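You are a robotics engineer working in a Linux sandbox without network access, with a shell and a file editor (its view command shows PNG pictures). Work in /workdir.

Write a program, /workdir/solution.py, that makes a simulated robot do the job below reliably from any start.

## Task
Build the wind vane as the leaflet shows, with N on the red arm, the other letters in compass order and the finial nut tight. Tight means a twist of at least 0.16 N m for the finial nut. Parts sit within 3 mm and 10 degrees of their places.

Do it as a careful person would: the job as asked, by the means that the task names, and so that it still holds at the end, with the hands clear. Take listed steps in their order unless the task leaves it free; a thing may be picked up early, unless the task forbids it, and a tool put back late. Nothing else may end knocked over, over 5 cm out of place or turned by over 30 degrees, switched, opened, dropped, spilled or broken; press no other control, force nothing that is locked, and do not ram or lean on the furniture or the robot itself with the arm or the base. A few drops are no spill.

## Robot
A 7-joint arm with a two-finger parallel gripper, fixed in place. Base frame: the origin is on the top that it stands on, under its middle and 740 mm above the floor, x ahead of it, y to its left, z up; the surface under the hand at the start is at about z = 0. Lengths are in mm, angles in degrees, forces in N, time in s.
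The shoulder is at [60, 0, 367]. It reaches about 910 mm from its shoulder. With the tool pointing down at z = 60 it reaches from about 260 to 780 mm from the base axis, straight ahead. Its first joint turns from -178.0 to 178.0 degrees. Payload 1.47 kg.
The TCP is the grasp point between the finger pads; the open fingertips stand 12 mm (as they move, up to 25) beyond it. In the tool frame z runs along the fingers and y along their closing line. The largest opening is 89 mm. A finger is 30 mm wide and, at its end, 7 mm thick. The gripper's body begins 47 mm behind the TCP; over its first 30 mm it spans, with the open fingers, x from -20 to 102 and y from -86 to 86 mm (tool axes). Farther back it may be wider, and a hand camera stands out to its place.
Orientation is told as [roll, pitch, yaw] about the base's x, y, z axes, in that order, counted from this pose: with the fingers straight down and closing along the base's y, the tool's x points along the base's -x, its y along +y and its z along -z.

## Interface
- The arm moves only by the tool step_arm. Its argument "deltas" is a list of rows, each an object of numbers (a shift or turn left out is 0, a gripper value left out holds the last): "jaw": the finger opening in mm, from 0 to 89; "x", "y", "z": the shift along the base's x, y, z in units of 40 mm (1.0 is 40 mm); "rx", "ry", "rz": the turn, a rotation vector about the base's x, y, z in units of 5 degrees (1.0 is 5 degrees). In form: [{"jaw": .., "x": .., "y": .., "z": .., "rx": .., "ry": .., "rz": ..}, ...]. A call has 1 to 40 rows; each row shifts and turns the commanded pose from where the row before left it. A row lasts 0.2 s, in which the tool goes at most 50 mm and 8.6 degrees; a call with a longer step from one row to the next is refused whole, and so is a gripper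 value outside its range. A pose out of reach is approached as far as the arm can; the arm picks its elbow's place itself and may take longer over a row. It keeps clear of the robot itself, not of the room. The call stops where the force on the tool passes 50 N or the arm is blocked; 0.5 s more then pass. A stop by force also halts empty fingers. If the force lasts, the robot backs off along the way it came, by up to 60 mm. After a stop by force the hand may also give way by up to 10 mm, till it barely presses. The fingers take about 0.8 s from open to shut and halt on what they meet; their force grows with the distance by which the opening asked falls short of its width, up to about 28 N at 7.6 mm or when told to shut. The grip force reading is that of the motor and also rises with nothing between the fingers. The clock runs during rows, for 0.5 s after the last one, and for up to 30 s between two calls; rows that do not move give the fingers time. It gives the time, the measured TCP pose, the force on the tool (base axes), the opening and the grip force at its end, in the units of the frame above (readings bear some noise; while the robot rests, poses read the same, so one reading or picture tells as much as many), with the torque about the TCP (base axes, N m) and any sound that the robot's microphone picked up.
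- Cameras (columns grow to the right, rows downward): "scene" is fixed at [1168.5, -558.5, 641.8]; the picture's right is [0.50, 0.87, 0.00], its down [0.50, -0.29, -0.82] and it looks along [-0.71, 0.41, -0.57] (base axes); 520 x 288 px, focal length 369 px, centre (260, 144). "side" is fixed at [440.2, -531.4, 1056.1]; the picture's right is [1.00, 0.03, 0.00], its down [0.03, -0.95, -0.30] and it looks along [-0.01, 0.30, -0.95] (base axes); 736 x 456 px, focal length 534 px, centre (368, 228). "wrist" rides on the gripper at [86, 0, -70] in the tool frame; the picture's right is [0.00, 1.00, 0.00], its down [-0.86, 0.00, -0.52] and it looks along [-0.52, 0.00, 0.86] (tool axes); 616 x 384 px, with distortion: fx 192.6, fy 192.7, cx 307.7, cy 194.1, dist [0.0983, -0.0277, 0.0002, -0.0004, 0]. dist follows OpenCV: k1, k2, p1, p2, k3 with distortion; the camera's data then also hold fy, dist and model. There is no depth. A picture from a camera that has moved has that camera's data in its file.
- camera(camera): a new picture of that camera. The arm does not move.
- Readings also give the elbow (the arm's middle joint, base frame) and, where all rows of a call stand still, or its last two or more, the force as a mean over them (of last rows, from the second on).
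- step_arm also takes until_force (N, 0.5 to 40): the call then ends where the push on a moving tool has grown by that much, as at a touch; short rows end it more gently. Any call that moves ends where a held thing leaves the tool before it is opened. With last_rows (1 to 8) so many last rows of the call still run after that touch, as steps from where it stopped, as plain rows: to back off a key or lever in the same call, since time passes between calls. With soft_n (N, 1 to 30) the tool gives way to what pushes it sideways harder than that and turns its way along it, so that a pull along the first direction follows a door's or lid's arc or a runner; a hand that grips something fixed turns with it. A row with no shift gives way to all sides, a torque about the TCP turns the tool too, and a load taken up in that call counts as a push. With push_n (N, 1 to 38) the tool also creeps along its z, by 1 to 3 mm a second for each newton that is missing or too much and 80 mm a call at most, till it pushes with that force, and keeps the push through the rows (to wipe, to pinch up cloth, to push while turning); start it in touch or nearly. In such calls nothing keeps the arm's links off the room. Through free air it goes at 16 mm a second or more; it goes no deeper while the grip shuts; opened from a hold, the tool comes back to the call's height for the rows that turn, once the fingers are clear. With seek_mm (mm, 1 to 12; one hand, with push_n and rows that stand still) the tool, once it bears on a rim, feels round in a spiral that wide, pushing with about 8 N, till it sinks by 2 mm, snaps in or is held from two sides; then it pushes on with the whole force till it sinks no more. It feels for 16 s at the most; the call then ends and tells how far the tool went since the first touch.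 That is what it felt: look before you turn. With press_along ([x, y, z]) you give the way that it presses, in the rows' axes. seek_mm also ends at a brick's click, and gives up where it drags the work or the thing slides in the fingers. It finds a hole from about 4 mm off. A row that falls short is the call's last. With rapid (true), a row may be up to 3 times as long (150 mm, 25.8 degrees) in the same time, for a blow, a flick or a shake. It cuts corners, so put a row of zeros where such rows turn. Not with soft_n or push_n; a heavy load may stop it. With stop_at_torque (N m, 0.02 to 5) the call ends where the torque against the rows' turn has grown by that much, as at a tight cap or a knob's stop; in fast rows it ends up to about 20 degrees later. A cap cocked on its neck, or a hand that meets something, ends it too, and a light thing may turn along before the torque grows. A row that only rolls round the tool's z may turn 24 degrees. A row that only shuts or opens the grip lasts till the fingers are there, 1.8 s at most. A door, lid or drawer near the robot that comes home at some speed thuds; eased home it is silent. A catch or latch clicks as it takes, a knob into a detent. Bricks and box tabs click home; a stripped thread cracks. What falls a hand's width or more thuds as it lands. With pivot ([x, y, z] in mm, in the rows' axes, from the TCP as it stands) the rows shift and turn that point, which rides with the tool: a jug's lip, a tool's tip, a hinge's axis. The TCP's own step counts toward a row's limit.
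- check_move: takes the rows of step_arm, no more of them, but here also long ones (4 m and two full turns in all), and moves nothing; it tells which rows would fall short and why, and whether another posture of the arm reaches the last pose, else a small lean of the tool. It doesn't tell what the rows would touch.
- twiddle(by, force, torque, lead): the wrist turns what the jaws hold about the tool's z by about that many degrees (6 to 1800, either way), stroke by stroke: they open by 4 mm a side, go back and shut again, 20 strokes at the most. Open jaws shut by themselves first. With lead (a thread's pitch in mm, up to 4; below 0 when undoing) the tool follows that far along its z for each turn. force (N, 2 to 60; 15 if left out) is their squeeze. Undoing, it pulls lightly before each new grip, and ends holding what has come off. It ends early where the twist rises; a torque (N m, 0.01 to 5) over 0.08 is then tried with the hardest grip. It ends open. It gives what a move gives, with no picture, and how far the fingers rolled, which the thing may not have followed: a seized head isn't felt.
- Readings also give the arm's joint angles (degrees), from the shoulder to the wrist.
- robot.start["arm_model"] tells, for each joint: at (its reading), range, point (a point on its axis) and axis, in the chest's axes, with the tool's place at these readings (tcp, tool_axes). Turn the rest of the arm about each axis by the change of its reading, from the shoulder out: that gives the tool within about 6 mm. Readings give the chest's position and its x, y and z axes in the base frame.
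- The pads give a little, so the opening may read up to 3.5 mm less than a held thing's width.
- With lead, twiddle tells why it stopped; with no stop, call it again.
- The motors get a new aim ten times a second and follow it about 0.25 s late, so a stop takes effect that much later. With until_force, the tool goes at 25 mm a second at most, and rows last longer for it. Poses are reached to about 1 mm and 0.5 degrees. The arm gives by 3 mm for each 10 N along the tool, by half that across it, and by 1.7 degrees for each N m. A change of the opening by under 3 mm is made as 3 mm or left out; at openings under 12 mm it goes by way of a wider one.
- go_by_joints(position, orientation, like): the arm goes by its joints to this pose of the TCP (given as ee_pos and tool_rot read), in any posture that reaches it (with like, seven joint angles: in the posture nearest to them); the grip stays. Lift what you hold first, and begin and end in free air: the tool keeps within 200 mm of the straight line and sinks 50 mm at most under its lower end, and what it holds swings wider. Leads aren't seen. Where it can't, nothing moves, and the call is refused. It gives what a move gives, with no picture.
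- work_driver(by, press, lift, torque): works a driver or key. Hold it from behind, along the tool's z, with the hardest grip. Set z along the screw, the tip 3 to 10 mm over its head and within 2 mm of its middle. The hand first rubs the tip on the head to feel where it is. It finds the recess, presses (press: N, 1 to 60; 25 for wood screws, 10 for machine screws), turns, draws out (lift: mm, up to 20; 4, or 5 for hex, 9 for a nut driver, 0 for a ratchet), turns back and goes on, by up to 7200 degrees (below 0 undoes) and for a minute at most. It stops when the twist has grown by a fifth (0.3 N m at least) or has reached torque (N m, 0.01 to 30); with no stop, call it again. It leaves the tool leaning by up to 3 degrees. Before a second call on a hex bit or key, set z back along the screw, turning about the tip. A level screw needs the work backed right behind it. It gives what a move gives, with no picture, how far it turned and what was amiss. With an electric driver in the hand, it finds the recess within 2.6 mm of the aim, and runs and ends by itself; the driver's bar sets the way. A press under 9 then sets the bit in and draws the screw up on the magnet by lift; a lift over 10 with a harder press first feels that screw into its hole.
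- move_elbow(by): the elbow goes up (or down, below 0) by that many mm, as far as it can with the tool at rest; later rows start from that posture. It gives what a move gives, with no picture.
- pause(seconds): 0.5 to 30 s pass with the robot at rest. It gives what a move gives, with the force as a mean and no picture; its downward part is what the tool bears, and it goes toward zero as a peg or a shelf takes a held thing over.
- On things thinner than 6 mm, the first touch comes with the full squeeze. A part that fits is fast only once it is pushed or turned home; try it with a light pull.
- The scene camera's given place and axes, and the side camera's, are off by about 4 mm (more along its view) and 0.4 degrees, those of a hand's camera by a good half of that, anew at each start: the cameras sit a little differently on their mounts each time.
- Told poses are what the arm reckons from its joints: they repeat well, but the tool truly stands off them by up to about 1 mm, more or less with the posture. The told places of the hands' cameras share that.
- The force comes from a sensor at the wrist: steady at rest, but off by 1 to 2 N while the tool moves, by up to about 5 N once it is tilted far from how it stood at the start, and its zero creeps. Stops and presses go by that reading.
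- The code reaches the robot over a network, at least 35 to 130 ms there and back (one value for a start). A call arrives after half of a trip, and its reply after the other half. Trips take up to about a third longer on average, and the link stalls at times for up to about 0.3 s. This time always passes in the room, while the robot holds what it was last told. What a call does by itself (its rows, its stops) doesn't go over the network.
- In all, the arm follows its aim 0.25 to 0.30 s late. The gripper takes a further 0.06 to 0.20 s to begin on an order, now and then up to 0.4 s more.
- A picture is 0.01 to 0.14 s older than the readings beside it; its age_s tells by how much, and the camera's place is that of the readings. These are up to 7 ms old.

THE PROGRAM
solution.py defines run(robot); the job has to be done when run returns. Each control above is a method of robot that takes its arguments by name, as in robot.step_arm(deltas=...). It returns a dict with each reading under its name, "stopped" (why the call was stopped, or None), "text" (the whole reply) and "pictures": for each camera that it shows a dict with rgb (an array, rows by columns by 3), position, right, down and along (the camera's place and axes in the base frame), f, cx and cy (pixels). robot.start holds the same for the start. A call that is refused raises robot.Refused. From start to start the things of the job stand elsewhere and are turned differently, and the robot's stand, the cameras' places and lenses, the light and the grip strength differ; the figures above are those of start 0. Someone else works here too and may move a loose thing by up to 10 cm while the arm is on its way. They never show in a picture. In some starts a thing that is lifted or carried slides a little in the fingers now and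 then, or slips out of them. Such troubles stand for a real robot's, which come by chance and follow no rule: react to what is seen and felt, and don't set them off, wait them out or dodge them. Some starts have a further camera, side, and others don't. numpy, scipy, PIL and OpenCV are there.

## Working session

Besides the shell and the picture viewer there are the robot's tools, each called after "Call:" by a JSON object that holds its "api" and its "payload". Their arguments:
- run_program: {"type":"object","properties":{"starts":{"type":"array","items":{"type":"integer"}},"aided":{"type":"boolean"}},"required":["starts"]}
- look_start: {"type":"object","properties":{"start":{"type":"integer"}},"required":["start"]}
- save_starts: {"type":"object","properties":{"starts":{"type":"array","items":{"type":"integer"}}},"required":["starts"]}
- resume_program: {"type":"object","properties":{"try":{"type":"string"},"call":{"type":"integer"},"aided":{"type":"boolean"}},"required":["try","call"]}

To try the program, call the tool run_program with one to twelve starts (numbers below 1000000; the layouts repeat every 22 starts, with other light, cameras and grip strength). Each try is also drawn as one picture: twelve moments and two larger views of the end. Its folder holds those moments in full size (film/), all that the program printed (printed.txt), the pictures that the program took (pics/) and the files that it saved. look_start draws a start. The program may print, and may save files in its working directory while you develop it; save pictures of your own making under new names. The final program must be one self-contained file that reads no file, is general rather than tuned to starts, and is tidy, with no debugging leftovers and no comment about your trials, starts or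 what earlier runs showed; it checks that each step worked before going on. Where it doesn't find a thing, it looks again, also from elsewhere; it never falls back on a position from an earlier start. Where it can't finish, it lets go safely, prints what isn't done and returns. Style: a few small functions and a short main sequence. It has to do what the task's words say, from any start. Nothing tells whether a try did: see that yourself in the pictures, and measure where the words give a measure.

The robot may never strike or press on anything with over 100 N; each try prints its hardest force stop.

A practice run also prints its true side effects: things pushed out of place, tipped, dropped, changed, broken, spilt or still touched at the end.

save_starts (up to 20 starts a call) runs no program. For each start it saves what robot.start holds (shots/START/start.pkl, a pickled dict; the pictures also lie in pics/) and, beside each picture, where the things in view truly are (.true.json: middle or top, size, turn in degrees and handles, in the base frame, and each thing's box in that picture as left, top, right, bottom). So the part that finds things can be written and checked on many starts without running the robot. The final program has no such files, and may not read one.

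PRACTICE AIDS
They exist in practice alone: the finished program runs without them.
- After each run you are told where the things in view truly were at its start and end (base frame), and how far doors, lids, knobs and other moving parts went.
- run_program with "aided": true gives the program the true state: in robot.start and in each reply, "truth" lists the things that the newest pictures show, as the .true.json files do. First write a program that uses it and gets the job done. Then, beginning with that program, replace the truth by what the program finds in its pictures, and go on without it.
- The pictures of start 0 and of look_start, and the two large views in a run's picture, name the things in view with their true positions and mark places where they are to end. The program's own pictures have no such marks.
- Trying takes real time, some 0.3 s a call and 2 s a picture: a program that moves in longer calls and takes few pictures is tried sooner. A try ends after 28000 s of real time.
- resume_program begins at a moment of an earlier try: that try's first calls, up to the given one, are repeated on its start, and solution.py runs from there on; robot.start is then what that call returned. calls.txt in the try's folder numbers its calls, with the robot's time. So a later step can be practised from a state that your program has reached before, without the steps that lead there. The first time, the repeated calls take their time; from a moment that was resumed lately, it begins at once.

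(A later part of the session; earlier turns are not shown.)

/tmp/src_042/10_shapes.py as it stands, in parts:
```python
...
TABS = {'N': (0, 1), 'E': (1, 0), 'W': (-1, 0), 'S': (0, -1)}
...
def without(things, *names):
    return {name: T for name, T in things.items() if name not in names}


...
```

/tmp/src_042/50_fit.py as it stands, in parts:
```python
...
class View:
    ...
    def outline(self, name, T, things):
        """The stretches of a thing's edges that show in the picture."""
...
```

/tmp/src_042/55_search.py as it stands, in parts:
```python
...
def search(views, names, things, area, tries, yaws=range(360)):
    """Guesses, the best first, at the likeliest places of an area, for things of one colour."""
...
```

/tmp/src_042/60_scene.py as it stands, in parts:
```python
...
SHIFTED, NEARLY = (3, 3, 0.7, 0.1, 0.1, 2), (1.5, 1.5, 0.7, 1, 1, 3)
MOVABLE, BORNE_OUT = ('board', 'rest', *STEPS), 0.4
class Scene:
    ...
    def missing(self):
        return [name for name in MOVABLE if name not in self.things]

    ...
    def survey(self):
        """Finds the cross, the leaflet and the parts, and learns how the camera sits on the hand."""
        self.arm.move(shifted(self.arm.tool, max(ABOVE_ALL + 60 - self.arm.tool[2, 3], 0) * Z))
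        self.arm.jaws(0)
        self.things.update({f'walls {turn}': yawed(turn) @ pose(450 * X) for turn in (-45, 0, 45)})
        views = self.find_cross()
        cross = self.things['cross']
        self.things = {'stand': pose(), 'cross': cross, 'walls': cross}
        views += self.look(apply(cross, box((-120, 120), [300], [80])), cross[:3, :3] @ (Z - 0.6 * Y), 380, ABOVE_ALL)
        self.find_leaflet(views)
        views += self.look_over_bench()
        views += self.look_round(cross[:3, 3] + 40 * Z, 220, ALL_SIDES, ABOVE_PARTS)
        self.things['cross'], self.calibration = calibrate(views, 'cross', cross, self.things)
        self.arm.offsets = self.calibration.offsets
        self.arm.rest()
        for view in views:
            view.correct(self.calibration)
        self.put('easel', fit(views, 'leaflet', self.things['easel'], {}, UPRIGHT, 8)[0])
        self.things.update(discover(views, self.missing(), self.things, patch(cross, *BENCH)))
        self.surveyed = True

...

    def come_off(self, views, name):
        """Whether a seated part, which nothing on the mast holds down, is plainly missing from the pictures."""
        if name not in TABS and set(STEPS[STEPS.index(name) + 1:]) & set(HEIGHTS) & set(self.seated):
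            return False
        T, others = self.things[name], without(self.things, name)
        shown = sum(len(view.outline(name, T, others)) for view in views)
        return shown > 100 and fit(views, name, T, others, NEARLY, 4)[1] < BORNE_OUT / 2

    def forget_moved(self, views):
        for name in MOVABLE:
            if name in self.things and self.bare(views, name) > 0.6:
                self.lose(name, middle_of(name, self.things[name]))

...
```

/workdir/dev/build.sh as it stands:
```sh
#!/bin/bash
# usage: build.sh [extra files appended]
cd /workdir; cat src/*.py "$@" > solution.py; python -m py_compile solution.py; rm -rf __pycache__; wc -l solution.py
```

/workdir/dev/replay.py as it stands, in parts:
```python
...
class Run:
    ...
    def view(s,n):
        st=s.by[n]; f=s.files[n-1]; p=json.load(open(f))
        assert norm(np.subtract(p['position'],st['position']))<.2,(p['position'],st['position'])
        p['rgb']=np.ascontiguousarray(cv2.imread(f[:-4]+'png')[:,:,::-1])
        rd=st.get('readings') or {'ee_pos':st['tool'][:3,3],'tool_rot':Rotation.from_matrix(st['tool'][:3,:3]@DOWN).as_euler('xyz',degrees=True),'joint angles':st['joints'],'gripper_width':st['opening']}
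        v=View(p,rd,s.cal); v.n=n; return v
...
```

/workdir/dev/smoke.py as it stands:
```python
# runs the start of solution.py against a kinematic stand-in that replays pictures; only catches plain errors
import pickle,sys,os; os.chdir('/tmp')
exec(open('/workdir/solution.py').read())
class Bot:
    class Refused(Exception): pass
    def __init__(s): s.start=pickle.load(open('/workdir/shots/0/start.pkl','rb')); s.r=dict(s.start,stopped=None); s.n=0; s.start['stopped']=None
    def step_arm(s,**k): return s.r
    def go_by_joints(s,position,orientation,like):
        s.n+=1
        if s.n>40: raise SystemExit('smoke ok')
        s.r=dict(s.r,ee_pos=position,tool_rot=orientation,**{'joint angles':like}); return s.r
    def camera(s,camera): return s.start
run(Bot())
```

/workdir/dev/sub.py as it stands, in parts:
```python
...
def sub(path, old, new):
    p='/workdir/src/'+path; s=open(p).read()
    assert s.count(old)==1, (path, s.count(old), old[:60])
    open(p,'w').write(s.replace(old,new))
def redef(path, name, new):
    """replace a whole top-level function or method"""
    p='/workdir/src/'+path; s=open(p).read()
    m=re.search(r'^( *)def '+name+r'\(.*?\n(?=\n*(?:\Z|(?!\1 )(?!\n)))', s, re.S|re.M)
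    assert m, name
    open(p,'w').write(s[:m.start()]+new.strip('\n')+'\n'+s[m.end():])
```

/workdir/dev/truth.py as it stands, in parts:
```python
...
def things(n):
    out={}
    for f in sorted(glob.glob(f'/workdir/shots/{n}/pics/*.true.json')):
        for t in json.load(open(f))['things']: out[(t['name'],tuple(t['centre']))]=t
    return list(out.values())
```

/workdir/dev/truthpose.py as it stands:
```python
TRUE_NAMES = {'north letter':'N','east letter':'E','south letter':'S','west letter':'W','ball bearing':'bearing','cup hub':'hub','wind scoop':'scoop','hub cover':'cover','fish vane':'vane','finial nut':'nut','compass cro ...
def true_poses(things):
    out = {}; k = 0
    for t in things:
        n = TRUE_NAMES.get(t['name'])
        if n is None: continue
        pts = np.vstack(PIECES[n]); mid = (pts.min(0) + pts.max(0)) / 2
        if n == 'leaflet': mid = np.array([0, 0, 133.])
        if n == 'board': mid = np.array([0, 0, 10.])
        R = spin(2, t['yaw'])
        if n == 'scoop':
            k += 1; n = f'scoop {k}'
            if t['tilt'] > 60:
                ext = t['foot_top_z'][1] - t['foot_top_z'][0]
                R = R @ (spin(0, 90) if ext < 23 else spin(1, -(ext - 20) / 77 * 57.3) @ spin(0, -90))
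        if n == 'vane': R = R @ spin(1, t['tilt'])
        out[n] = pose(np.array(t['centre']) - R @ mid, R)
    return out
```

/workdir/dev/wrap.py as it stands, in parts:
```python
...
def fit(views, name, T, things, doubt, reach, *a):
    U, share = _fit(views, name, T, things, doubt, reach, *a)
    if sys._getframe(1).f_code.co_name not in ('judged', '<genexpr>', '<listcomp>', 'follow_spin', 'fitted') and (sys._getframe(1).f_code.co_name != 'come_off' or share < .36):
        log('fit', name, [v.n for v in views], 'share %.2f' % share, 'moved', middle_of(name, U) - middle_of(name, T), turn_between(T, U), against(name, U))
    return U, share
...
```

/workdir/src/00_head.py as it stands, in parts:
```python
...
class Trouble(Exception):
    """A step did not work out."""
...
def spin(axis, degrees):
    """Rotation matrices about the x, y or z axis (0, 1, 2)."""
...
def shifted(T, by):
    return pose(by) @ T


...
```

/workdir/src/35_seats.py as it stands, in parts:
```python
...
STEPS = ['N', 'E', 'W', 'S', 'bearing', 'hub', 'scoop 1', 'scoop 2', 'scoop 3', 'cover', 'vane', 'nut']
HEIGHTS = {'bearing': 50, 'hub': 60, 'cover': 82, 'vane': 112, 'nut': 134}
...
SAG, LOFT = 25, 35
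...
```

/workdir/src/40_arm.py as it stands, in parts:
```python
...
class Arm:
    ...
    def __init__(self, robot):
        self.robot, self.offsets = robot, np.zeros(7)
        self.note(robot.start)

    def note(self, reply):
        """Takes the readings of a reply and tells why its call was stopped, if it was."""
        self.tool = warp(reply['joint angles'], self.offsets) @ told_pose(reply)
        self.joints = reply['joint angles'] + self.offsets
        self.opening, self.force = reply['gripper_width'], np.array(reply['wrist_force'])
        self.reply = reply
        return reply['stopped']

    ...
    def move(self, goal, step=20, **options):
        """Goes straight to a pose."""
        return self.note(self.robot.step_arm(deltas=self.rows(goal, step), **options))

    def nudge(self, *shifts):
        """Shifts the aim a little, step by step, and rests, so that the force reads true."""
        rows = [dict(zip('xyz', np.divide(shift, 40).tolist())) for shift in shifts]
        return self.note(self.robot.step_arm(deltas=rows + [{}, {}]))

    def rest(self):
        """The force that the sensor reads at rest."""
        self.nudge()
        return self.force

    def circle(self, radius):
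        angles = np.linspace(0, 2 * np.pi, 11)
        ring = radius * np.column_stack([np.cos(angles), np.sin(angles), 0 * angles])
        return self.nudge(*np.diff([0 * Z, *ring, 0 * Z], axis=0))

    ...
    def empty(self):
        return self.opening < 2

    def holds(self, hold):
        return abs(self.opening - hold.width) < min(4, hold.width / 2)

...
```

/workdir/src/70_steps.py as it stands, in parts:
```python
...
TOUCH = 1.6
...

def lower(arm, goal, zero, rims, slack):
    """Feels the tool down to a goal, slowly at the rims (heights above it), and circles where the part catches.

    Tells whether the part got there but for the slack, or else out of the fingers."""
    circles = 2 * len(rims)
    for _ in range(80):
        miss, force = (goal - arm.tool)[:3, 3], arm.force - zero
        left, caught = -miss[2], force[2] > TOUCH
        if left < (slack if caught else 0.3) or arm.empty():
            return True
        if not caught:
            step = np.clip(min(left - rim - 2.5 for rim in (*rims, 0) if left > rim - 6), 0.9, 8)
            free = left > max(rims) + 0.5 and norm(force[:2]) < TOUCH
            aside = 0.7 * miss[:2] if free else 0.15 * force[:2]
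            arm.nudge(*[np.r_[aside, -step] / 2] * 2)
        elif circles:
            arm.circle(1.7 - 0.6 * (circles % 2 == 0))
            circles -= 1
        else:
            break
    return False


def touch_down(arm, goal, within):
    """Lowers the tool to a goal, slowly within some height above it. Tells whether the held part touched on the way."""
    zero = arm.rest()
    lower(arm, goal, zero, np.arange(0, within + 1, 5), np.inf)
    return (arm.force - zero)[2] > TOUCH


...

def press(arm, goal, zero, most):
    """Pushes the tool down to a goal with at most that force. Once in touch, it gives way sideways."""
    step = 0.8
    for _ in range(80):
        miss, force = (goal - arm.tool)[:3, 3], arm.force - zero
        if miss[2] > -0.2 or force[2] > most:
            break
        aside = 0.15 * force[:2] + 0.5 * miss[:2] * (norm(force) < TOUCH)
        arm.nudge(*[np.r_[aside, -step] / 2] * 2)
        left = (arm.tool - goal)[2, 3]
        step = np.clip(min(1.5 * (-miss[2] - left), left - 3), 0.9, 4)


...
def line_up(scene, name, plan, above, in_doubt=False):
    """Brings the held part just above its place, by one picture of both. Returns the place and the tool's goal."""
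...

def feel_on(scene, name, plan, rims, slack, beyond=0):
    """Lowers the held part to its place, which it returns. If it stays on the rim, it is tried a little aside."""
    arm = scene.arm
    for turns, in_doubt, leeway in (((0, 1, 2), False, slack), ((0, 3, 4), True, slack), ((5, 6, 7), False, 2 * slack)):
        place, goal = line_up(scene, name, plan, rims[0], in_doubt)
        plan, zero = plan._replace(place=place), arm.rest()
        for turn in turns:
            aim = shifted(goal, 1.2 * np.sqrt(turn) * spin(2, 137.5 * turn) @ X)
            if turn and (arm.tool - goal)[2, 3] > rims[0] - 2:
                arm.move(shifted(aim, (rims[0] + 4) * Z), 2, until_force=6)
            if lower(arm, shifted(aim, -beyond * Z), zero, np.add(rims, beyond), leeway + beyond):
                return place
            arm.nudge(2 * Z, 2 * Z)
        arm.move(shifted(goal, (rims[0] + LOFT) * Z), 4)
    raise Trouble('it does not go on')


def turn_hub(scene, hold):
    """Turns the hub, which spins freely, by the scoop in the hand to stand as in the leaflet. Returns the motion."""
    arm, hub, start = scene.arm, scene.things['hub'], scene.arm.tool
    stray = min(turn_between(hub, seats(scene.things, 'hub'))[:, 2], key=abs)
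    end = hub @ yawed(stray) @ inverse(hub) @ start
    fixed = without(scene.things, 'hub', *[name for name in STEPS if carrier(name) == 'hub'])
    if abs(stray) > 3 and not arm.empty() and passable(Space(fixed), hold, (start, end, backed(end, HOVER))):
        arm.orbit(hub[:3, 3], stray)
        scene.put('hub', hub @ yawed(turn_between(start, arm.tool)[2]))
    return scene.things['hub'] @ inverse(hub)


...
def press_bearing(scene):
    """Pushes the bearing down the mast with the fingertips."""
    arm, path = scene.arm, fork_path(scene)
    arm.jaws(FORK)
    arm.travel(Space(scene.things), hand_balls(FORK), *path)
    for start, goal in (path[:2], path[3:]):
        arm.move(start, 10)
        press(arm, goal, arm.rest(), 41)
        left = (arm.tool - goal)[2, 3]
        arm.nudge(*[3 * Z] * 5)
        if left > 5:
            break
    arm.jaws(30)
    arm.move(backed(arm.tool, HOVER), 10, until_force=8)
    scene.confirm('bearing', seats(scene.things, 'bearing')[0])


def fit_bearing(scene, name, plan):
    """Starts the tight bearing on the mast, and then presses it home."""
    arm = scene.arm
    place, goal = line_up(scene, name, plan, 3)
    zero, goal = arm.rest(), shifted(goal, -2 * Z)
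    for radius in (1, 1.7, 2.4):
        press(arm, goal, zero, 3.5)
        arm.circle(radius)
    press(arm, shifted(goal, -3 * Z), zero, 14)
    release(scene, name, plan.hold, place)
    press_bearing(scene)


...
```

```bash
cd /workdir; awk '$1>=850 && $1<=1022' runs/043_start152/log.txt | cut -c1-170 | grep -v "look views"
```

```text
  861    -> search scoop 0.95 err[ 0.7  1.5 -1.3][ 2. -1.  0.] scoop 0.93 err[ 0.7  0.4 -1.4][-1.  1.  0.] scoop 0.65 err[0.2 1.7 4.1][27.  5.  2.] 1s
  861    fit vane [66, 67, 68] share 0.55 moved [1.7 0.5 0.1] [ 0.   0.  -0.5] err[-0.5  0.5  0.3][-0.  1. -1.]
  861   direct_plan scoop 2
  861   -> direct_plan Plan(Hold(w36 c35 skew0) lean 60 at [ 450.6 -116.7   68. ] up [ 0. -0.  1.]) 1s
  861   grip scoop 2 Hold(w36 c35 skew0)
  866    fit scoop 2 [69] share 0.54 moved [ 0.3  0.7 -0.5] [-0.7 -0.4  0.9] err[ 1.   2.2 -1.9][ 2. -2.  1.]
  871    STOP stopped in row 9: the force on the tool changed by as much as was asked; the commanded pose now lies on the row's line, as far along as the tool got [244.4 
  872   !! grip the hand met something
  872  !! advance the hand met something
  872  advance scoop 2
  872   inspect scoop 2
  889    -> search scoop 0.94 err[ 0.5 -0.2 -1.3][-2.  1. -0.] scoop 0.94 err[ 0.5 -0.1 -0.9][ 1.  2. -0.] scoop 0.69 err[ 1.2 -2.3 -1.7][-25.  -5.  -2.] 1s
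  889    fit vane [70, 71, 72] share 0.58 moved [-0.1 -0.1  0.1] [0.4 0.2 0.1] err[-0.6  0.5  0.4][ 0.  1. -0.]
  889   direct_plan scoop 2
  889   -> direct_plan Plan(Hold(w36 c88 skew0) lean 30 at [ 450.6 -116.7   68. ] up [ 0. -0.  1.]) 2s
  889   grip scoop 2 Hold(w36 c88 skew0)
  901    fit scoop 2 [73] share 0.67 moved [ 0.2 -0.5 -0.7] [-0.3  0.2  0.6] err[ 0.9  0.8 -2.1][ 2. -1.  1.]
  905    STOP stopped in row 8: the force on the tool changed by as much as was asked; the commanded pose now lies on the row's line, as far along as the tool got [245.9 
  906   !! grip the hand met something
  906  !! advance the hand met something
  906  advance scoop 2
  906   inspect scoop 2
  922    -> search scoop 0.99 err[ 0.6 -0.  -1.2][ 1.  2. -1.] scoop 0.96 err[ 0.6  1.4 -1.4][ 2. -1. -0.] scoop 0.60 err[-0.5  1.   6.5][55. 14.  7.] 1s
  922    fit vane [74, 75, 76] share 0.57 moved [-0.1  0.3 -0.2] [-0.1 -0.1  0.1] err[-0.6  0.7  0.2][ 0.  1. -0.]
  922   direct_plan scoop 2
  922   -> direct_plan Plan(Hold(w36 c93 skew0) lean 60 at [ 450.6 -116.7   68. ] up [ 0. -0.  1.]) 2s
  922   grip scoop 2 Hold(w36 c93 skew0)
  927    fit scoop 2 [77] share 0.53 moved [ 0.8  0.7 -0.3] [ 0.2 -0.4  0.9] err[ 1.4  2.  -1.8][ 2. -2.  1.]
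  933    shut 33.6 F [ 3.1 -0.9 11.1] lean 32
  936   slide_on scoop 2 Plan(Hold(w36 c93 skew0) lean 60 at [ 450.6 -116.7   68. ] up [ 0. -0.  1.])
  936    carry scoop 2 Plan(Hold(w36 c93 skew0) lean 60 at [ 450.6 -116.7   68. ] up [ 0. -0.  1.]) 11.5
  951    INHAND scoop 2 78 lean 60 camup 0.9 nominal err[-1.7 -0.2 11.4][ 0. -0.  0.] used err[-0.8 -0.3  3.5][ 0. 12.  2.] w 33.6
  951    fit cross [78] share 0.60 moved [-0.1  0.4 -0.7] [-0.1  0.  -0. ] err[0.7 0.9 0.1][-0.  0.  0.]
  951    fit hub [78] share 0.45 moved [-0.1 -0.1  0.1] [-0.   0.  -0.5] err[0.6 0.8 0.2][0. 1.]
  951    sounded scoop 2 0.28 err[-242.8  -37.7   19.4][-104. -110.   23.] scoop 2 0.38 err[-250.6  -37.7   24. ][-103. -113.   24.] scoop 2 0.40 err[-250.9  -37.7   24.3
  954     . 0.0 [465.  -62.5 128.4] F [-0.7  0.3  4.1] 33.6
  954     lower inf
  956      . [ 0.1  0.1 -1.1] [465.6 -62.4 127.6] F [-1.1  1.5  4.8] 33.6
  957      . [-0.3  0.  -0.9] [465.4 -62.3 126.5] F [-0.5  1.3  4.9] 33.6
  959      . [-0.2 -0.1 -0.9] [465.7 -62.2 126. ] F [-0.9  2.5  5.8] 33.6
  959     -> lower True 0s
  960     . [0. 0. 6.] [464.6 -63.4 130.6] F [-0.9 -0.1  2.7] 33.6
  960    FELT nominal [-1.2  0.1 12.6] seen [-2.2 -0.4  4.7]
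  963    . 0.0 [476.5 -62.9 126.5] F [-1.1  2.5  5.6] 33.6
  963    lower 3.3
  964     . [-0.3 -1.  -3. ] [476.6 -62.6 125.3] F [-0.7  4.4  8.1] 33.6
  968     . circle 1.1 [476.2 -63.9 124.2] F [0.2 2.9 5.4] 33.6
  969     . [-0.1 -0.3 -0.9] [476.4 -63.6 123.6] F [0.  2.7 6.4] 33.6
  970     . [-0.3 -0.5 -0.9] [476.5 -63.6 123.5] F [-0.3  3.6  7. ] 33.6
  972     . [-0.3 -0.5 -0.9] [476.2 -63.6 122.6] F [0.1 5.4 8.1] 33.6
  975     . circle 1.7 [476.  -64.7 121.8] F [0.  2.9 5.4] 33.6
  977     . [ 0.   0.3 -0.9] [475.8 -64.5 121.5] F [0.2 3.  6.8] 33.6
  978     . [ 0.2  0.1 -0.9] [476.1 -64.2 121.3] F [-1.2  2.8  7. ] 33.6
  980     . [-0.   0.  -0.9] [476.  -64.  121.1] F [-0.1  3.2  9.7] 33.6
  980    -> lower False 0s
  981    . [0. 0. 4.] [476.1 -64.9 122.4] F [-0.5  2.9  3. ] 33.6
  982    lower 3.3
  983     . [ 0.  -0.6 -1.8] [474.6 -65.3 124.2] F [-0.9  0.8  5.7] 33.6
  985     . [ 0.  -0.3 -0.9] [475.  -64.6 123.4] F [-0.9  1.   5.8] 33.6
  986     . [ 0.1  0.8 -0.9] [474.7 -64.2 122.3] F [-0.4 -0.1  5. ] 33.6
  988     . [ 0.1 -0.4 -0.9] [474.8 -64.2 121.3] F [-0.5  1.4  5.6] 33.6
  989     . [ 0.1 -0.2 -0.9] [474.8 -64.1 120.9] F [-0.5  1.7  6.7] 33.6
  990     . [ 0.1 -0.1 -0.9] [475.1 -64.1 120.8] F [-1.4  2.7  7.9] 33.6
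  994     . circle 1.1 [475.1 -63.7 120.8] F [-0.7  1.9  7.9] 33.6
  997     . circle 1.7 [475.2 -63.8 120.9] F [-0.5  3.   8.1] 33.6
  997    -> lower False 0s
  999    . [0. 0. 4.] [474.7 -64.8 123.4] F [-0.6  0.5  2.8] 33.6
 1000    lower 3.3
 1001     . [ 0.1 -0.  -1.4] [476.6 -65.4 124. ] F [-1.3  2.7  5.7] 33.6
 1003     . [-0.3 -0.4 -0.9] [476.2 -64.9 123.3] F [-0.6  2.1  6.1] 33.6
 1004     . [-0.  -0.7 -0.9] [476.2 -65.  123.3] F [-0.2  3.8  7.5] 33.6
 1008     . circle 1.1 [476.4 -66.6 122.7] F [-1.1  2.7  5.4] 33.6
 1009     . [-0.2  0.5 -0.9] [476.3 -66.  122.1] F [-0.2  2.1  6.3] 33.6
 1010     . [-0.1  0.  -0.9] [475.8 -65.8 121.5] F [0.1 2.  6.5] 33.6
 1012     . [ 0.2 -0.1 -0.9] [476.1 -65.8 121.2] F [-0.7  2.8  7.5] 33.6
 1015     . circle 1.7 [476.1 -65.7 121.2] F [0.2 3.1 7.7] 33.6
 1015    -> lower False 0s
 1017    . [0. 0. 4.] [476.1 -66.5 123.5] F [-0.4  1.   2.8] 33.6
 1020    carry scoop 2 Plan(Hold(w36 c93 skew0) lean 60 at [ 450.7 -116.2   68.2] up [-0.  0.  1.]) 11.5
 1021    INHAND scoop 2 79 lean 60 camup 0.9 nominal err[-1.1 -1.2 11.8][-0.  0.  2.] used err[-1.3 -1.2  1.4][-1.  1.  3.] w 33.6
 1021    fit cross [79] share 0.50 moved [-0.5 -4.3 -0.5] [-0.1  0.  -0.1] err[ 1.2  1.6 -0.4][-0.  0. -0.]
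 1021    fit hub [79] share 0.41 moved [-0.1 -0.2  0.1] [-0.  -0.   0.5] err[ 1.1  1.4 -0.3][0. 2.]
 1021    sounded scoop 2 0.24 err[-242.7  -38.5   19.5][-105. -116.   21.] scoop 2 0.38 err[-250.6  -37.7   24. ][-102. -113.   23.] scoop 2 0.39 err[-250.8  -37.8   24.2
```

```bash
cd /workdir; awk '$1>=1110 && $1<=1215' runs/043_start154/log.txt | cut -c1-170 | grep -v "look views"
```

```text
 1128    INHAND scoop 2 88 lean 70 camup 0.9 nominal err[ 1.   0.2 -1.9][-0. -0.  3.] used err[ 2.4 -0.  -1.7][ 0. -1. -2.] w 35.7
 1128    fit cross [88] share 0.54 moved [-0.3 -0.4 -0.6] [ 0.  -0.  -0.1] err[ 0.6 -0.4 -0.1][-0. -0. -0.]
 1128    fit hub [88] share 0.10 moved [-0.  -0.2 -0.1] [-0.  0.  0.] err[ 0.6 -0.5 -0.1][ 0. -0.]
 1132    . 0.0 [ 424.1 -186.4  111. ] F [-0.2 -0.4  1.5] 35.7
 1132    lower 3.3
 1133     . [-0.3 -0.  -2.7] [ 424.3 -186.4  108.6] F [ 0.  -0.4  1.4] 35.7
 1134     . [-0.4 -0.  -0.9] [ 424.2 -186.4  107.2] F [-0.1 -0.4  1.4] 35.7
 1136     . [-0.4 -0.  -0.9] [ 423.  -186.9  106.4] F [ 0.  -0.5  1.3] 35.7
 1137     . [ 0.5  0.3 -0.9] [ 423.3 -186.2  105.3] F [ 0.  -0.4  1.4] 35.7
 1139     . [ 0.   0.  -0.9] [ 423.3 -186.2  105.3] F [ 0.1 -0.4  1.4] 35.7
 1140     . [ 0.   0.  -0.9] [ 423.4 -186.   104.2] F [ 0.1 -0.4  1.3] 35.7
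 1141     . [ 0.   0.  -0.9] [ 423.2 -186.2  103.1] F [ 0.1 -0.4  1.4] 35.7
 1143     . [ 0.   0.  -0.9] [ 423.3 -186.2  102. ] F [ 0.  -0.5  1.4] 35.7
 1144     . [ 0.  -0.  -0.9] [ 423.3 -186.1  102. ] F [ 0.  -0.4  1.4] 35.7
 1145     . [ 0.   0.  -0.9] [ 423.2 -186.2  101. ] F [ 0.  -0.5  1.4] 35.7
 1147     . [ 0.  -0.  -0.9] [ 423.5 -186.   100.5] F [ 0.1 -0.8  3.7] 35.7
 1150     . circle 1.1 [ 423.6 -185.7  100.6] F [ 0.1 -0.3  1.6] 35.7
 1152     . [ 0.   0.  -0.9] [ 423.7 -186.2  100.2] F [-0.2 -1.4  3.9] 35.7
 1155     . circle 1.7 [ 423.6 -186.4   99.6] F [ 0.8 -1.7  3.9] 35.7
 1155    -> lower False 0s
 1156    . [0. 0. 4.] [ 423.2 -186.1  102.7] F [ 0.  -0.7  1.2] 35.7
 1156    lower 3.3
 1158     . [ 0.  -0.  -0.9] [ 423.2 -186.1  102.7] F [ 0.  -0.7  1.2] 35.7
 1159     . [ 0.  -0.  -0.9] [ 423.2 -185.9  101.8] F [-0.1 -0.7  1.3] 35.7
 1160     . [ 0.  -0.  -0.9] [ 423.  -186.1  100.6] F [-0.1 -0.7  1.3] 35.7
 1162     . [ 0.  -0.  -0.9] [ 423.  -186.1  100.6] F [-0.1 -0.8  1.4] 35.7
 1163     . [ 0.  -0.1 -0.9] [ 423.4 -186.2   99.8] F [ 0.  -0.8  2.2] 35.7
 1164     . [ 0.  -0.1 -3. ] [ 423.5 -186.8   97.9] F [-1.1 -1.5  6. ] 35.7
 1168     . circle 1.1 [ 424.1 -186.9   96.8] F [ 0.4 -1.5  3.9] 35.3
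 1168    -> lower True 0s
 1168    turn_hub Hold(w36 c26 skew0)
 1168    release scoop 2 Hold(w36 c26 skew0)
 1171    confirm scoop 2
 1179     fit cross [89, 90] share 0.56 moved [ 0.4  0.8 -0.1] [-0. -0.  0.] err[ 1.   0.4 -0.2][-0. -0. -0.]
 1179     spin hub [ 0.2 -0.  11.5] err[ 1.2  0.5 -0.2][0. 1.] yaw on cross -110
 1179     fit scoop 2 [89, 90] share 0.12 moved [-0.4  0.4 -0.5] [-0.8 -0.1 -1.3] err[ 10.8   2.2 -49.5][-1. -0. 13.]
 1179     lose scoop 2
 1197     fit cross [91, 92, 93] share 0.55 moved [-0.6 -0.6  0.8] [0.1 0.  0.1] err[ 0.5 -0.2  0.6][ 0. -0.  0.]
 1197     spin hub [-0.3  0.1 -1.9] err[0.5 0.3 0.4][ 0. -0.] yaw on cross -111
 1197     lose scoop 2
 1197    !! confirm it does not sit on its seat
 1197   !! slide_on it does not sit on its seat
 1214   fit cross [94, 95] share 0.59 moved [0.2 0.1 0.5] [-0.  0. -0.] err[ 0.7 -0.1  1.1][-0. -0. -0.]
 1214   spin hub [ 0.1 -0.1 -0.2] err[0.4 0.3 0.8][ 0. -1.] yaw on cross -112
 1214  !! advance it does not sit on its seat
 1214  advance scoop 2
 1214   find_on_cross scoop 2
```

```bash
cd /workdir; grep -h STOP runs/043_start152/log.txt | sed 's/the force on the tool changed.*got//' | cut -c1-200; grep -h "shut " runs/043_*/log.txt | awk '{print}' | python3 -c "
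import sys,re,numpy as np
F=np.array([[float(x) for x in re.search(r'\[([^\]]*)\]',l).group(1).split()] for l in sys.stdin]); print(len(F), np.histogram(F[:,2],[-10,0,2,4,6,8,10,15,20,50])[0])"; grep -c STOP runs/043_*/log.txt; cat src/50_fit.py | sed -n 1,220p
```

```text
  871    STOP stopped in row 9:  [244.4  29.5  34.9] [0.8 0.3 2.6] 47.1
  905    STOP stopped in row 8:  [245.9  19.7  37.2] [ 2.1 -0.2  3.1] 47.1
 1898     STOP the twist at the wrist rose to the torque asked for [ 450.1 -142.4  160.4] [-0.1  0.8 -0.2] 41.6
171 [ 41 110  11   7   1   0   1   0   0]
runs/043_start150/log.txt:1
runs/043_start151/log.txt:2
runs/043_start152/log.txt:3
runs/043_start153/log.txt:1
runs/043_start154/log.txt:2
runs/043_start155/log.txt:1
runs/043_start156/log.txt:1
runs/043_start157/log.txt:2
runs/043_start158/log.txt:1
runs/043_start159/log.txt:2
runs/043_start160/log.txt:2
runs/043_start161/log.txt:1


# ---------------------------------------------------------------- fitting models to pictures

Match = namedtuple('Match', 'points pull miss weight support')
# offsets: of the joints' readings; error: in how the camera sits; clarity: how plainly its pictures show edges.
Calibration = namedtuple('Calibration', 'offsets error clarity', defaults=(np.zeros(7), pose(), 1))


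def hand_pieces(opening):
    side, end = opening / 2, tip(opening)
    finger = [box((-17, 17), (side, side + 8), (end - 45, end + 1)),
              box((-13, 13), (side + 2, side + 15), (end - 45, end - 9)),
              np.vstack([box((-20, 20), (side + 2, side + 20), [end - 26]),
                         box((-20, 20), (8, 0.7 * side + 62), [-60])])]
    return [*finger, *[piece * (1, -1, 1) for piece in finger], box((-40, 40), (-60, 60), (-160, -45))]


@cache
def faces(part, opening=0):
    """The planes of each piece of a model."""
    return [np.unique(ConvexHull(piece).equations.round(4), axis=0)
            for piece in (hand_pieces(opening) if part == 'hand' else PIECES[part])]


@cache
def edges(part):
    """Short stretches of a model's edges: middle, span and the normals of the faces on both sides."""
    spacing, rows = max(1.5, np.median(np.ptp(np.vstack(PIECES[part]), axis=0)) / 50), []
    for piece in PIECES[part]:
        hull = ConvexHull(piece)
        for i, k in product(range(len(hull.simplices)), range(3)):
            normals = hull.equations[[i, hull.neighbors[i, k]], :3]
            if i < hull.neighbors[i, k] and normals[0] @ normals[1] < 0.9999:
                a, b = piece[np.delete(hull.simplices[i], k)]
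                count = int(norm(b - a) / spacing) + 1
                rows += [(a + (t + 0.5) / count * (b - a), (b - a) / count, *normals) for t in range(count)]
    rows = np.array(rows)
    for planes, (out, back) in product(faces(part), ((2, 3), (3, 2))):
        beside = rows[:, 0] + 0.5 * rows[:, out] - 0.15 * rows[:, back]
        rows = rows[(beside @ planes[:, :3].T + planes[:, 3]).max(1) > 0]
    return rows


def covered(points, eye, T, pieces):
    """Which points a thing at pose T hides from the eye."""
    hidden, ends = np.zeros(len(points), bool), apply(inverse(T), np.vstack([points, eye]))
    for planes in pieces:
        heights = ends @ planes[:, :3].T + planes[:, 3] + 0.3
        near, far = heights[:-1], heights[-1]
        t = near / (near - far + 1e-9)
        enter = np.where(near > 0, np.where(far > 0, 2, t), 0).max(1)
        hidden |= enter < np.where((near <= 0) & (far > 0), t, 1).min(1)
    return hidden


def camera_pose(picture):
    return pose(picture['position'], np.column_stack([picture[axis] for axis in ('right', 'down', 'along')]))


class View:
    """A picture of the hand camera, freed of its distortion."""
    ZOOM = 1.5

    def __init__(self, picture, readings, calibration):
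        K = np.array([[picture['f'], 0, picture['cx'] - 0.5], [0, picture['fy'], picture['cy'] - 0.5], [0, 0, 1]])
        self.size = np.multiply(picture['rgb'].shape[1::-1], self.ZOOM).astype(int)
        self.focal, self.centre = self.ZOOM * picture['f'], self.ZOOM * K[:2, 2]
        lens = np.column_stack([self.focal * X, self.focal * Y, (*self.centre, 1)])
        maps = cv2.initUndistortRectifyMap(K, np.array(picture['dist']), None, lens, self.size, cv2.CV_32FC1)
        self.rgb = cv2.remap(picture['rgb'], *maps, cv2.INTER_CUBIC, borderMode=cv2.BORDER_REPLICATE)
        self.valid = cv2.erode(cv2.remap(np.ones(picture['rgb'].shape[:2], np.uint8), *maps, cv2.INTER_NEAREST),
                               np.ones((7, 7)), borderValue=0)
        self.joints, self.opening = np.array(readings['joint angles']), readings['gripper_width']
        self.told = told_pose(readings), camera_pose(picture)
        self.correct(calibration)

    def correct(self, calibration):
        self.tool, self.camera = warp(self.joints, calibration.offsets) @ self.told @ [pose(), calibration.error]
        self.clarity = calibration.clarity

    @cached_property
    def slopes(self):
        return [cv2.Scharr(self.rgb, cv2.CV_16S, *way) for way in ((1, 0), (0, 1))]

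    @cached_property
    def masks(self):
        """For each colour its pixels, packed as bits; the teal of the bench sets the white balance."""
        logs = np.log(np.float32(self.rgb) + 8)
        some = logs[::4, ::4][self.valid[::4, ::4] > 0]
        teal = (some[:, 1:] - some[:, :1]).min(1) > 0.1
        red, green, blue = cv2.split(logs - np.median(some[teal] if teal.any() else some, 0))
        redness = red - green - 0.42
        strength, hue = cv2.cartToPolar(redness, green - blue - 0.05, angleInDegrees=True)
        tints = np.dstack([(hue + 90) % 360 - 90, strength, green, redness])
        return {colour: np.packbits(cv2.inRange(tints, *zip(*limits))) for colour, limits in TINTS.items()}

    @cached_property
    def bench(self):
        """The pixels within the outline of the bench top."""
        teal = cv2.morphologyEx(self.coloured(['teal']) * self.valid, cv2.MORPH_OPEN, np.ones((5, 5)))
        blobs = [blob for blob in cv2.findContours(teal, cv2.RETR_EXTERNAL, cv2.CHAIN_APPROX_SIMPLE)[0]
                 if cv2.contourArea(blob) > 2000]
        return cv2.fillConvexPoly(teal, cv2.convexHull(np.vstack(blobs)), 1) > 0 if blobs else teal > 0

    def coloured(self, colours):
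        bits = np.bitwise_or.reduce([self.masks[colour] for colour in colours])
        return np.unpackbits(bits, count=self.valid.size).reshape(self.valid.shape) > 0

    def project(self, points):
        local = apply(inverse(self.camera), points)
        return self.focal * local[..., :2] / np.maximum(local[..., 2:], 1) + self.centre

    def sees(self, points, things):
        """Which points are in the picture and not hidden."""
        seen, eye = sample(self.valid, self.project(points)[None])[0] > 0, self.camera[:3, 3]
        seen[seen] = ~covered(points[seen], eye, self.tool, faces('hand', round(self.opening)))
        for name, T in things.items():
            middle, radius = bounds(name)
            rays, line = points[seen] - eye, apply(T, middle[None])[0] - eye
            near = np.flatnonzero(seen)[norm(np.cross(unit(rays), line), axis=1) < radius]
            if len(near):
                seen[near] = ~covered(points[near], eye, T, faces(kind(name)))
        return seen

    def outline(self, name, T, things):
        """The stretches of a thing's edges that show in the picture."""
        rows = edges(kind(name))
        facing = np.einsum('nk,njk->nj', unit(apply(inverse(T), self.camera[None, :3, 3]) - rows[:, 0]), rows[:, 2:])
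        rim = (facing[:, 0] > 0) != (facing[:, 1] > 0)
        crease = (facing.min(1) > 0.1) & ((rows[:, 2] * rows[:, 3]).sum(1) < 0.8)
        rows = rows[rim | crease]
        return rows[self.sees(apply(T, rows[:, 0]), {**things, name: T})]

    def match(self, rows, T, reach):
        """Looks across each stretch, within reach (pixels), for the edge in the picture."""
        points = apply(T, rows[:, 0])
        at = self.project(points)
        span = self.project(apply(T, rows[:, 0] + rows[:, 1])) - at
        along, steps = unit(span), np.arange(-int(2 * reach) - 2, int(2 * reach) + 3)
        across = along[:, ::-1] * (1, -1)
        probes = at[:, None] + steps[:, None] * across[:, None]
        slope = np.stack([sample(image, probes) for image in self.slopes], -1) / 32
        height, slant = [norm(np.einsum('nsck,nk->nsc', slope, way), axis=2) for way in (across, along)]
        before, peak, after = height[:, :-2], height[:, 1:-1], height[:, 2:]
        miss = steps[1:-1] + 0.5 * (after - before) / np.maximum(2 * peak - before - after, 1e-6)
        clear = np.maximum(peak - slant[:, 1:-1], 0) * (peak >= np.maximum(before, after))
        worth = clear / (clear + 6) * np.exp(-0.5 * np.minimum(miss / reach, 9) ** 2)
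        edge = np.arange(len(rows)), worth.argmax(1)
        local = apply(inverse(self.camera), points)
        pull = np.column_stack([across, -(across * local[:, :2]).sum(1) / local[:, 2]]) * self.focal / local[:, 2:]
        return Match(points, pull @ self.camera[:3, :3].T, miss[edge].clip(-50, 50), worth[edge], norm(span, axis=1))


def sample(image, at):
    if not at.size:
        return np.zeros(at.shape[:2] + image.shape[2:])
    return cv2.remap(image, np.float32(at), None, cv2.INTER_LINEAR)


@cache
def bounds(name):
    """Middle and radius of a ball round a thing."""
    corners = np.vstack(PIECES[kind(name)])
    middle = (corners.min(0) + corners.max(0)) / 2
    return middle, norm(corners - middle, axis=1).max()


def middle_of(name, T):
    return apply(T, bounds(name)[0][None])[0]


def levers(points, pull, about):
    """How a shift (mm) and a turn (degrees) about a point move the edges across the picture."""
    return np.hstack([pull, np.radians(np.cross(points - about, pull))])


def twisted(T, twist, about):
    return pose(about + twist[:3], turn_matrix(twist[3:])) @ shifted(T, -about)


def fit(views, name, T, things, doubt, reach, axes=np.eye(3), about=None):
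    """Fits a thing's edges to the pictures. doubt: how far shift and turn may be off, for each of the axes.

    Returns the pose and the share of its outline that the pictures bear out."""
    start, about, twist = T, middle_of(name, T) if about is None else about, np.zeros(6)
    scale = np.kron(np.eye(2), axes) / doubt
    stiffness = scale @ scale.T
    for turn, width in enumerate(np.geomspace(reach, 1.1, 9)):
        if turn % 3 == 0:
            outlines = [view.outline(name, T, things) for view in views]
        found = Match(*map(np.concatenate, zip(*[view.match(rows, T, width) for view, rows in zip(views, outlines)])))
        J, weight = levers(found.points, found.pull, about + twist[:3]), found.weight * found.support / (4 * width ** 2)
        twist += np.linalg.solve(J.T * weight @ J + stiffness, J.T * weight @ found.miss - stiffness @ twist)
        T = twisted(start, twist, about)
    return T, found.weight @ found.support / (found.support.sum() + 20) / views[0].clarity


def calibrate(views, name, T, things):
    """Calibrates arm and camera by pictures of one upright thing. Returns its pose and the calibration."""
    start, about, twist = T, middle_of(name, T), np.zeros(19)
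    stiffness = np.diag(np.power([10, 10, 0.3, 0.05, 0.05, 5, 3, 3, 6, 0.4, 0.4, 0.4, *[0.2] * 7], -2.))
    for width in np.geomspace(9, 1.1, 18):
        normal, pull = stiffness.copy(), -stiffness @ twist
        for view in views:
            found = view.match(view.outline(name, T, things), T, width)
            camera, *joints = [-levers(found.points, found.pull, A[:3, 3]) @ np.kron(np.eye(2), A[:3, :3])
                               for A in (view.camera, *frames(view.joints))]
            J = np.column_stack([levers(found.points, found.pull, middle_of(name, T)), camera,
                                 *[joint[:, 5 - i % 2] for i, joint in enumerate(joints)]])
            weight = found.weight * found.support / (4 * width ** 2)
            normal, pull = normal + J.T * weight @ J, pull + J.T * weight @ found.miss
        twist += np.linalg.solve(normal, pull)
        T = twisted(start, twist[:6], about)
        calibration = Calibration(twist[12:], pose(twist[6:9], turn_matrix(twist[9:12])))
        for view in views:
            view.correct(calibration)
    return T, calibration._replace(clarity=min(fit(views, name, T, things, [0.1] * 6, 1.2)[1] / 0.6, 1.1))
```

```bash
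cd /workdir; cp -r src /tmp/src_043; cat > /tmp/ed.py <<'EOF'
exec(open('/workdir/dev/sub.py').read())
redef('40_arm.py', 'rest', '''
    def tare(self):
        """Rests, and takes the force and the opening as those to compare later readings with."""
        self.nudge()
        self.zero, self.span = self.force, self.opening

    def push(self):
        return self.force - self.zero
''')
sub('40_arm.py', """        self.note(robot.start)
""", """        self.note(robot.start)
        self.zero, self.span = self.force, self.opening
""")
sub('40_arm.py', """    def holds(self, hold):""", '''    def slipped(self):
        """Whether the jaws have shut further since the tare: on nothing, or on something else, such as the mast."""
        return self.empty() or self.opening < self.span - 5

    def holds(self, hold):''')
sub('60_scene.py', "self.arm.rest()", "self.arm.tare()")
sub('90_run.py', "arm.rest()", "arm.tare()")
sub('70_steps.py', "def lower(arm, goal, zero, rims, slack):", "def lower(arm, goal, rims, slack):")
sub('70_steps.py', """        miss, force = (goal - arm.tool)[:3, 3], arm.force - zero
        left, caught""", """        miss, force = (goal - arm.tool)[:3, 3], arm.push()
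        left, caught""")
sub('70_steps.py', "or arm.empty():\n            return True", "or arm.slipped():\n            return True")
sub('70_steps.py', """    zero = arm.rest()
    lower(arm, goal, zero, np.arange(0, within + 1, 5), np.inf)
    return (arm.force - zero)[2] > TOUCH""", """    arm.tare()
    lower(arm, goal, np.arange(0, within + 1, 5), np.inf)
    return arm.push()[2] > TOUCH""")
sub('70_steps.py', "def press(arm, goal, zero, most):", "def press(arm, goal, most):")
sub('70_steps.py', "(goal - arm.tool)[:3, 3], arm.force - zero", "(goal - arm.tool)[:3, 3], arm.push()")
sub('70_steps.py', "        press(arm, goal, arm.rest(), 41)", "        arm.tare()\n        press(arm, goal, 41)")
sub('70_steps.py', """    zero, goal = arm.rest(), shifted(goal, -2 * Z)
    for radius in (1, 1.7, 2.4):
        press(arm, goal, zero, 3.5)
        arm.circle(radius)
    press(arm, shifted(goal, -3 * Z), zero, 14)""", """    arm.tare()
    for radius in (1, 1.7, 2.4):
        press(arm, shifted(goal, -2 * Z), 3.5)
        arm.circle(radius)
    press(arm, shifted(goal, -5 * Z), 14)""")
redef('70_steps.py', 'feel_on', '''
def feel_on(scene, name, plan, rims, slack, beyond=0):
    """Lowers the held part to its place, which it returns.

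    If it stays on the rim, it is tried a little aside; if it stays lower down, it is lined up anew."""
    arm = scene.arm
    for turns, in_doubt in (((0, 1, 2), False), ((0, 3, 4), True), ((5, 6, 7), True)):
        place, goal = line_up(scene, name, plan, rims[0], in_doubt)
        plan = plan._replace(place=place)
        arm.tare()
        for turn in turns:
            aim = shifted(goal, 1.2 * np.sqrt(turn) * spin(2, 137.5 * turn) @ X)
            if turn:
                arm.move(shifted(aim, (rims[0] + 4) * Z), 2, until_force=6)
            if lower(arm, shifted(aim, -beyond * Z), np.add(rims, beyond), slack + beyond):
                return place
            depth = rims[0] - (arm.tool - goal)[2, 3]
            arm.nudge(2 * Z, 2 * Z)
            if depth > 4.5:
                break
        if not arm.slipped():
            arm.move(shifted(arm.tool, (depth + LOFT - 4) * Z), 4)
        if arm.slipped():
            return place
    raise Trouble('it does not go on')
''')
sub('70_steps.py', "abs(stray) > 3 and not arm.empty() and", "abs(stray) > 3 and not arm.slipped() and")
redef('60_scene.py', 'come_off', '''
    def come_off(self, views, name):
        """Whether a seated part is plainly missing from the pictures.

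        The bearing sits fast, and so does what has the next part on the mast over it; a lost one may be there."""
        over = next((other for other in STEPS[STEPS.index(name) + 1:] if other in HEIGHTS), None)
        if name == 'bearing' or name not in TABS and over in (*self.seated, *self.missing()):
            return False
        T, others = self.things[name], without(self.things, name)
        shown = sum(len(view.outline(name, T, others)) for view in views)
        return shown > 100 and fit(views, name, T, others, NEARLY, 4)[1] < BORNE_OUT / 2
''')
EOF
python /tmp/ed.py; grep -n "rest()\|zero" src/*.py dev/wrap.py dev/flip.py; awk 'length>120' src/*.py; cat dev/flip.py; cat runs/043_start159/calls.txt | awk 'NR>=395 && NR<=400' | cut -c1-200
```

```text
src/00_head.py:38:    R = np.zeros(np.shape(angle) + (3, 3))
src/00_head.py:46:    T = np.zeros(np.broadcast_shapes(np.shape(at)[:-1], R.shape[:-2]) + (4, 4))
src/20_reach.py:171:    return np.zeros(len(q))
src/30_grips.py:85:        rows = np.flatnonzero((options.width == width) & (options.opening == opening))
src/30_grips.py:140:        rows, spots = np.nonzero(np.isfinite(cost))
src/40_arm.py:13:        self.robot, self.offsets = robot, np.zeros(7)
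src/40_arm.py:15:        self.zero, self.span = self.force, self.opening
src/40_arm.py:42:        self.zero, self.span = self.force, self.opening
src/40_arm.py:45:        return self.force - self.zero
src/45_viewpoints.py:15:    rows = np.flatnonzero(in_reach(tools) & (ways[:, 2] > 0.3) & (lowest(tools, hand) > floor + 15))
src/50_fit.py:7:Calibration = namedtuple('Calibration', 'offsets error clarity', defaults=(np.zeros(7), pose(), 1))
src/50_fit.py:47:    hidden, ends = np.zeros(len(points), bool), apply(inverse(T), np.vstack([points, eye]))
src/50_fit.py:121:            near = np.flatnonzero(seen)[norm(np.cross(unit(rays), line), axis=1) < radius]
src/50_fit.py:157:        return np.zeros(at.shape[:2] + image.shape[2:])
src/50_fit.py:186:    start, about, twist = T, middle_of(name, T) if about is None else about, np.zeros(6)
src/50_fit.py:201:    start, about, twist = T, middle_of(name, T), np.zeros(19)
src/55_search.py:41:    mask = np.zeros_like(view.valid)
src/60_scene.py:220:            return sum(scores, np.zeros(len(turned)))


# ======================== dev: lay some parts down in odd poses before they are fitted ========================
_adv2, ODD = advance, {'hub': [90, 180], 'cover': [125, 180], 'nut': [90], 'N': [100], 'vane': [90]}
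def odd_plan(things, name, tilt):
    R0 = [spin(0, tilt) @ spin(2, a) for a in (range(0, 360, 60) if name not in TABS and name != 'vane' else [0])]
    laid = lambda R: pose(-np.array((*(R @ bounds(name)[0])[:2], (surface(name) @ R[2]).min())), R)
    spots = np.vstack([pose(spot, spin(2, range(0, 360, 30))) for spot in free_spots(things, name, things[name][:3, 3])])
    for t in (0, 10, 20, 30):
        places = (spots[:, None] @ [laid(spin(0, t * np.sign(tilt - 90.5) * -1) @ R) for R in R0]).reshape(-1, 4, 4)
        if plan := next(plans(things, name, holds(kind(name)), LOFT, places, places), None): return plan
def advance(scene, name):
    while ODD.get(name) and name in scene.things:
        tilt = ODD[name].pop(0)
        scene.inspect(name)
        if plan := odd_plan(scene.things, name, tilt):
            log('ODD', name, tilt, brief(plan)); handle(scene, name, plan, set_down)
        else: log('ODD none', name, tilt)
    return _adv2(scene, name)
395 662.9 s step_arm
396 664.3 s step_arm
397 665.8 s step_arm
398 667.3 s step_arm
399 668.7 s step_arm
400 670.2 s step_arm
```

```bash
cd /workdir; dev/build.sh dev/truthpose.py dev/wrap.py; OMP_NUM_THREADS=1 python dev/smoke.py; python -m pyflakes solution.py 2>&1 | head; for r in 153 154; do grep -B12 "!! advance it is not where" runs/043_start$r/log.txt | grep -v '^ *[0-9]* *\. ' | cut -c1-170 | tail -22; done
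```

```text
2019 solution.py
python3.13: No module named pyflakes
  434     fit cross [44, 45] share 0.56 moved [ 0.  -0.3  0.4] [-0. -0. -0.] err[ 0.8 -0.2  0.3][-0. -0. -0.]
  434     fit S [44, 45] share 0.58 moved [-0.3  0.3  0.3] [-0.2  0.1  0.6] err[ 0.7 -0.3  0.2][-0. -0.  1.]
  434  advance bearing
  434   inspect bearing
  452    -> look views[46, 47, 48] 1s
  452    -> search bearing 1.09 err[ 0.4 -0.2 -0.2]0.0 bearing 1.09 err[ 0.4 -0.2 -0.2]0.0 bearing 1.09 err[ 0.4 -0.2 -0.2]0.0 0s
  452    fit hub [46, 47, 48] share 0.50 moved [-0.1 -0.4 -0.2] [ 0.5  0.2 -0.3] err[ 0.6 -0.2 -0.5][ 1. -0.]
  452   direct_plan bearing
  452   -> direct_plan Plan(Hold(w26 c13 skew0) lean 0 at [470.8 165.8 143.3] up [-0. -0.  1.]) 1s
  452   grip bearing Hold(w26 c13 skew0)
  458    fit bearing [49] share 0.06 moved [-0.  -0.3 -0. ] [ 0.  0. -0.] err[84.3 32.5 -0.3]0.0
  458   !! grip it is not where it was
  458  !! advance it is not where it was
  458  advance bearing
  458   inspect bearing
  476    -> look views[50, 51, 52] 1s
  476    lose bearing
  476   !! inspect it is not where it was
  476  !! advance it is not where it was
  716      -> look views[51, 52] 1s
  716      fit cross [51, 52] share 0.57 moved [ 0.1 -0.2  0.7] [-0.  -0.1  0.1] err[ 0.5 -0.   1. ][-0. -0.  0.]
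  716      fit bearing [51, 52] share 0.67 moved [ 0.  -0.  -0.4] [0.3 1.5 1.1] err[ 0.6 -0.1  0.5]1.0
  716  advance hub
  716   inspect hub
  735    -> look views[53, 54, 55] 2s
  735    -> search hub 0.83 err[ 1.1 -0.3 -0.1][0. 1.] hub 0.83 err[ 1.1 -0.3 -0.1][0. 0.] hub 0.74 err[ 1.2 -0.3 -0.1][ 0. 16.] 1s
  735   direct_plan hub
  735   -> direct_plan Plan(Hold(w54 c33 skew0) lean 40 at [ 450.6 -115.    61. ] up [-0.  0.  1.]) 1s
  735   grip hub Hold(w54 c33 skew0)
  745    fit hub [56] share 0.07 moved [-0.3  1.4 -0.1] [ 0.3 -0.1 -0.1] err[  0.8 -58.8  -0.3][ 1. -2.]
  745   !! grip it is not where it was
  745  !! advance it is not where it was
  745  advance hub
  745   inspect hub
  764    -> look views[57, 58, 59] 2s
  764    lose hub
  764   !! inspect it is not where it was
  764  !! advance it is not where it wassmoke ok
```

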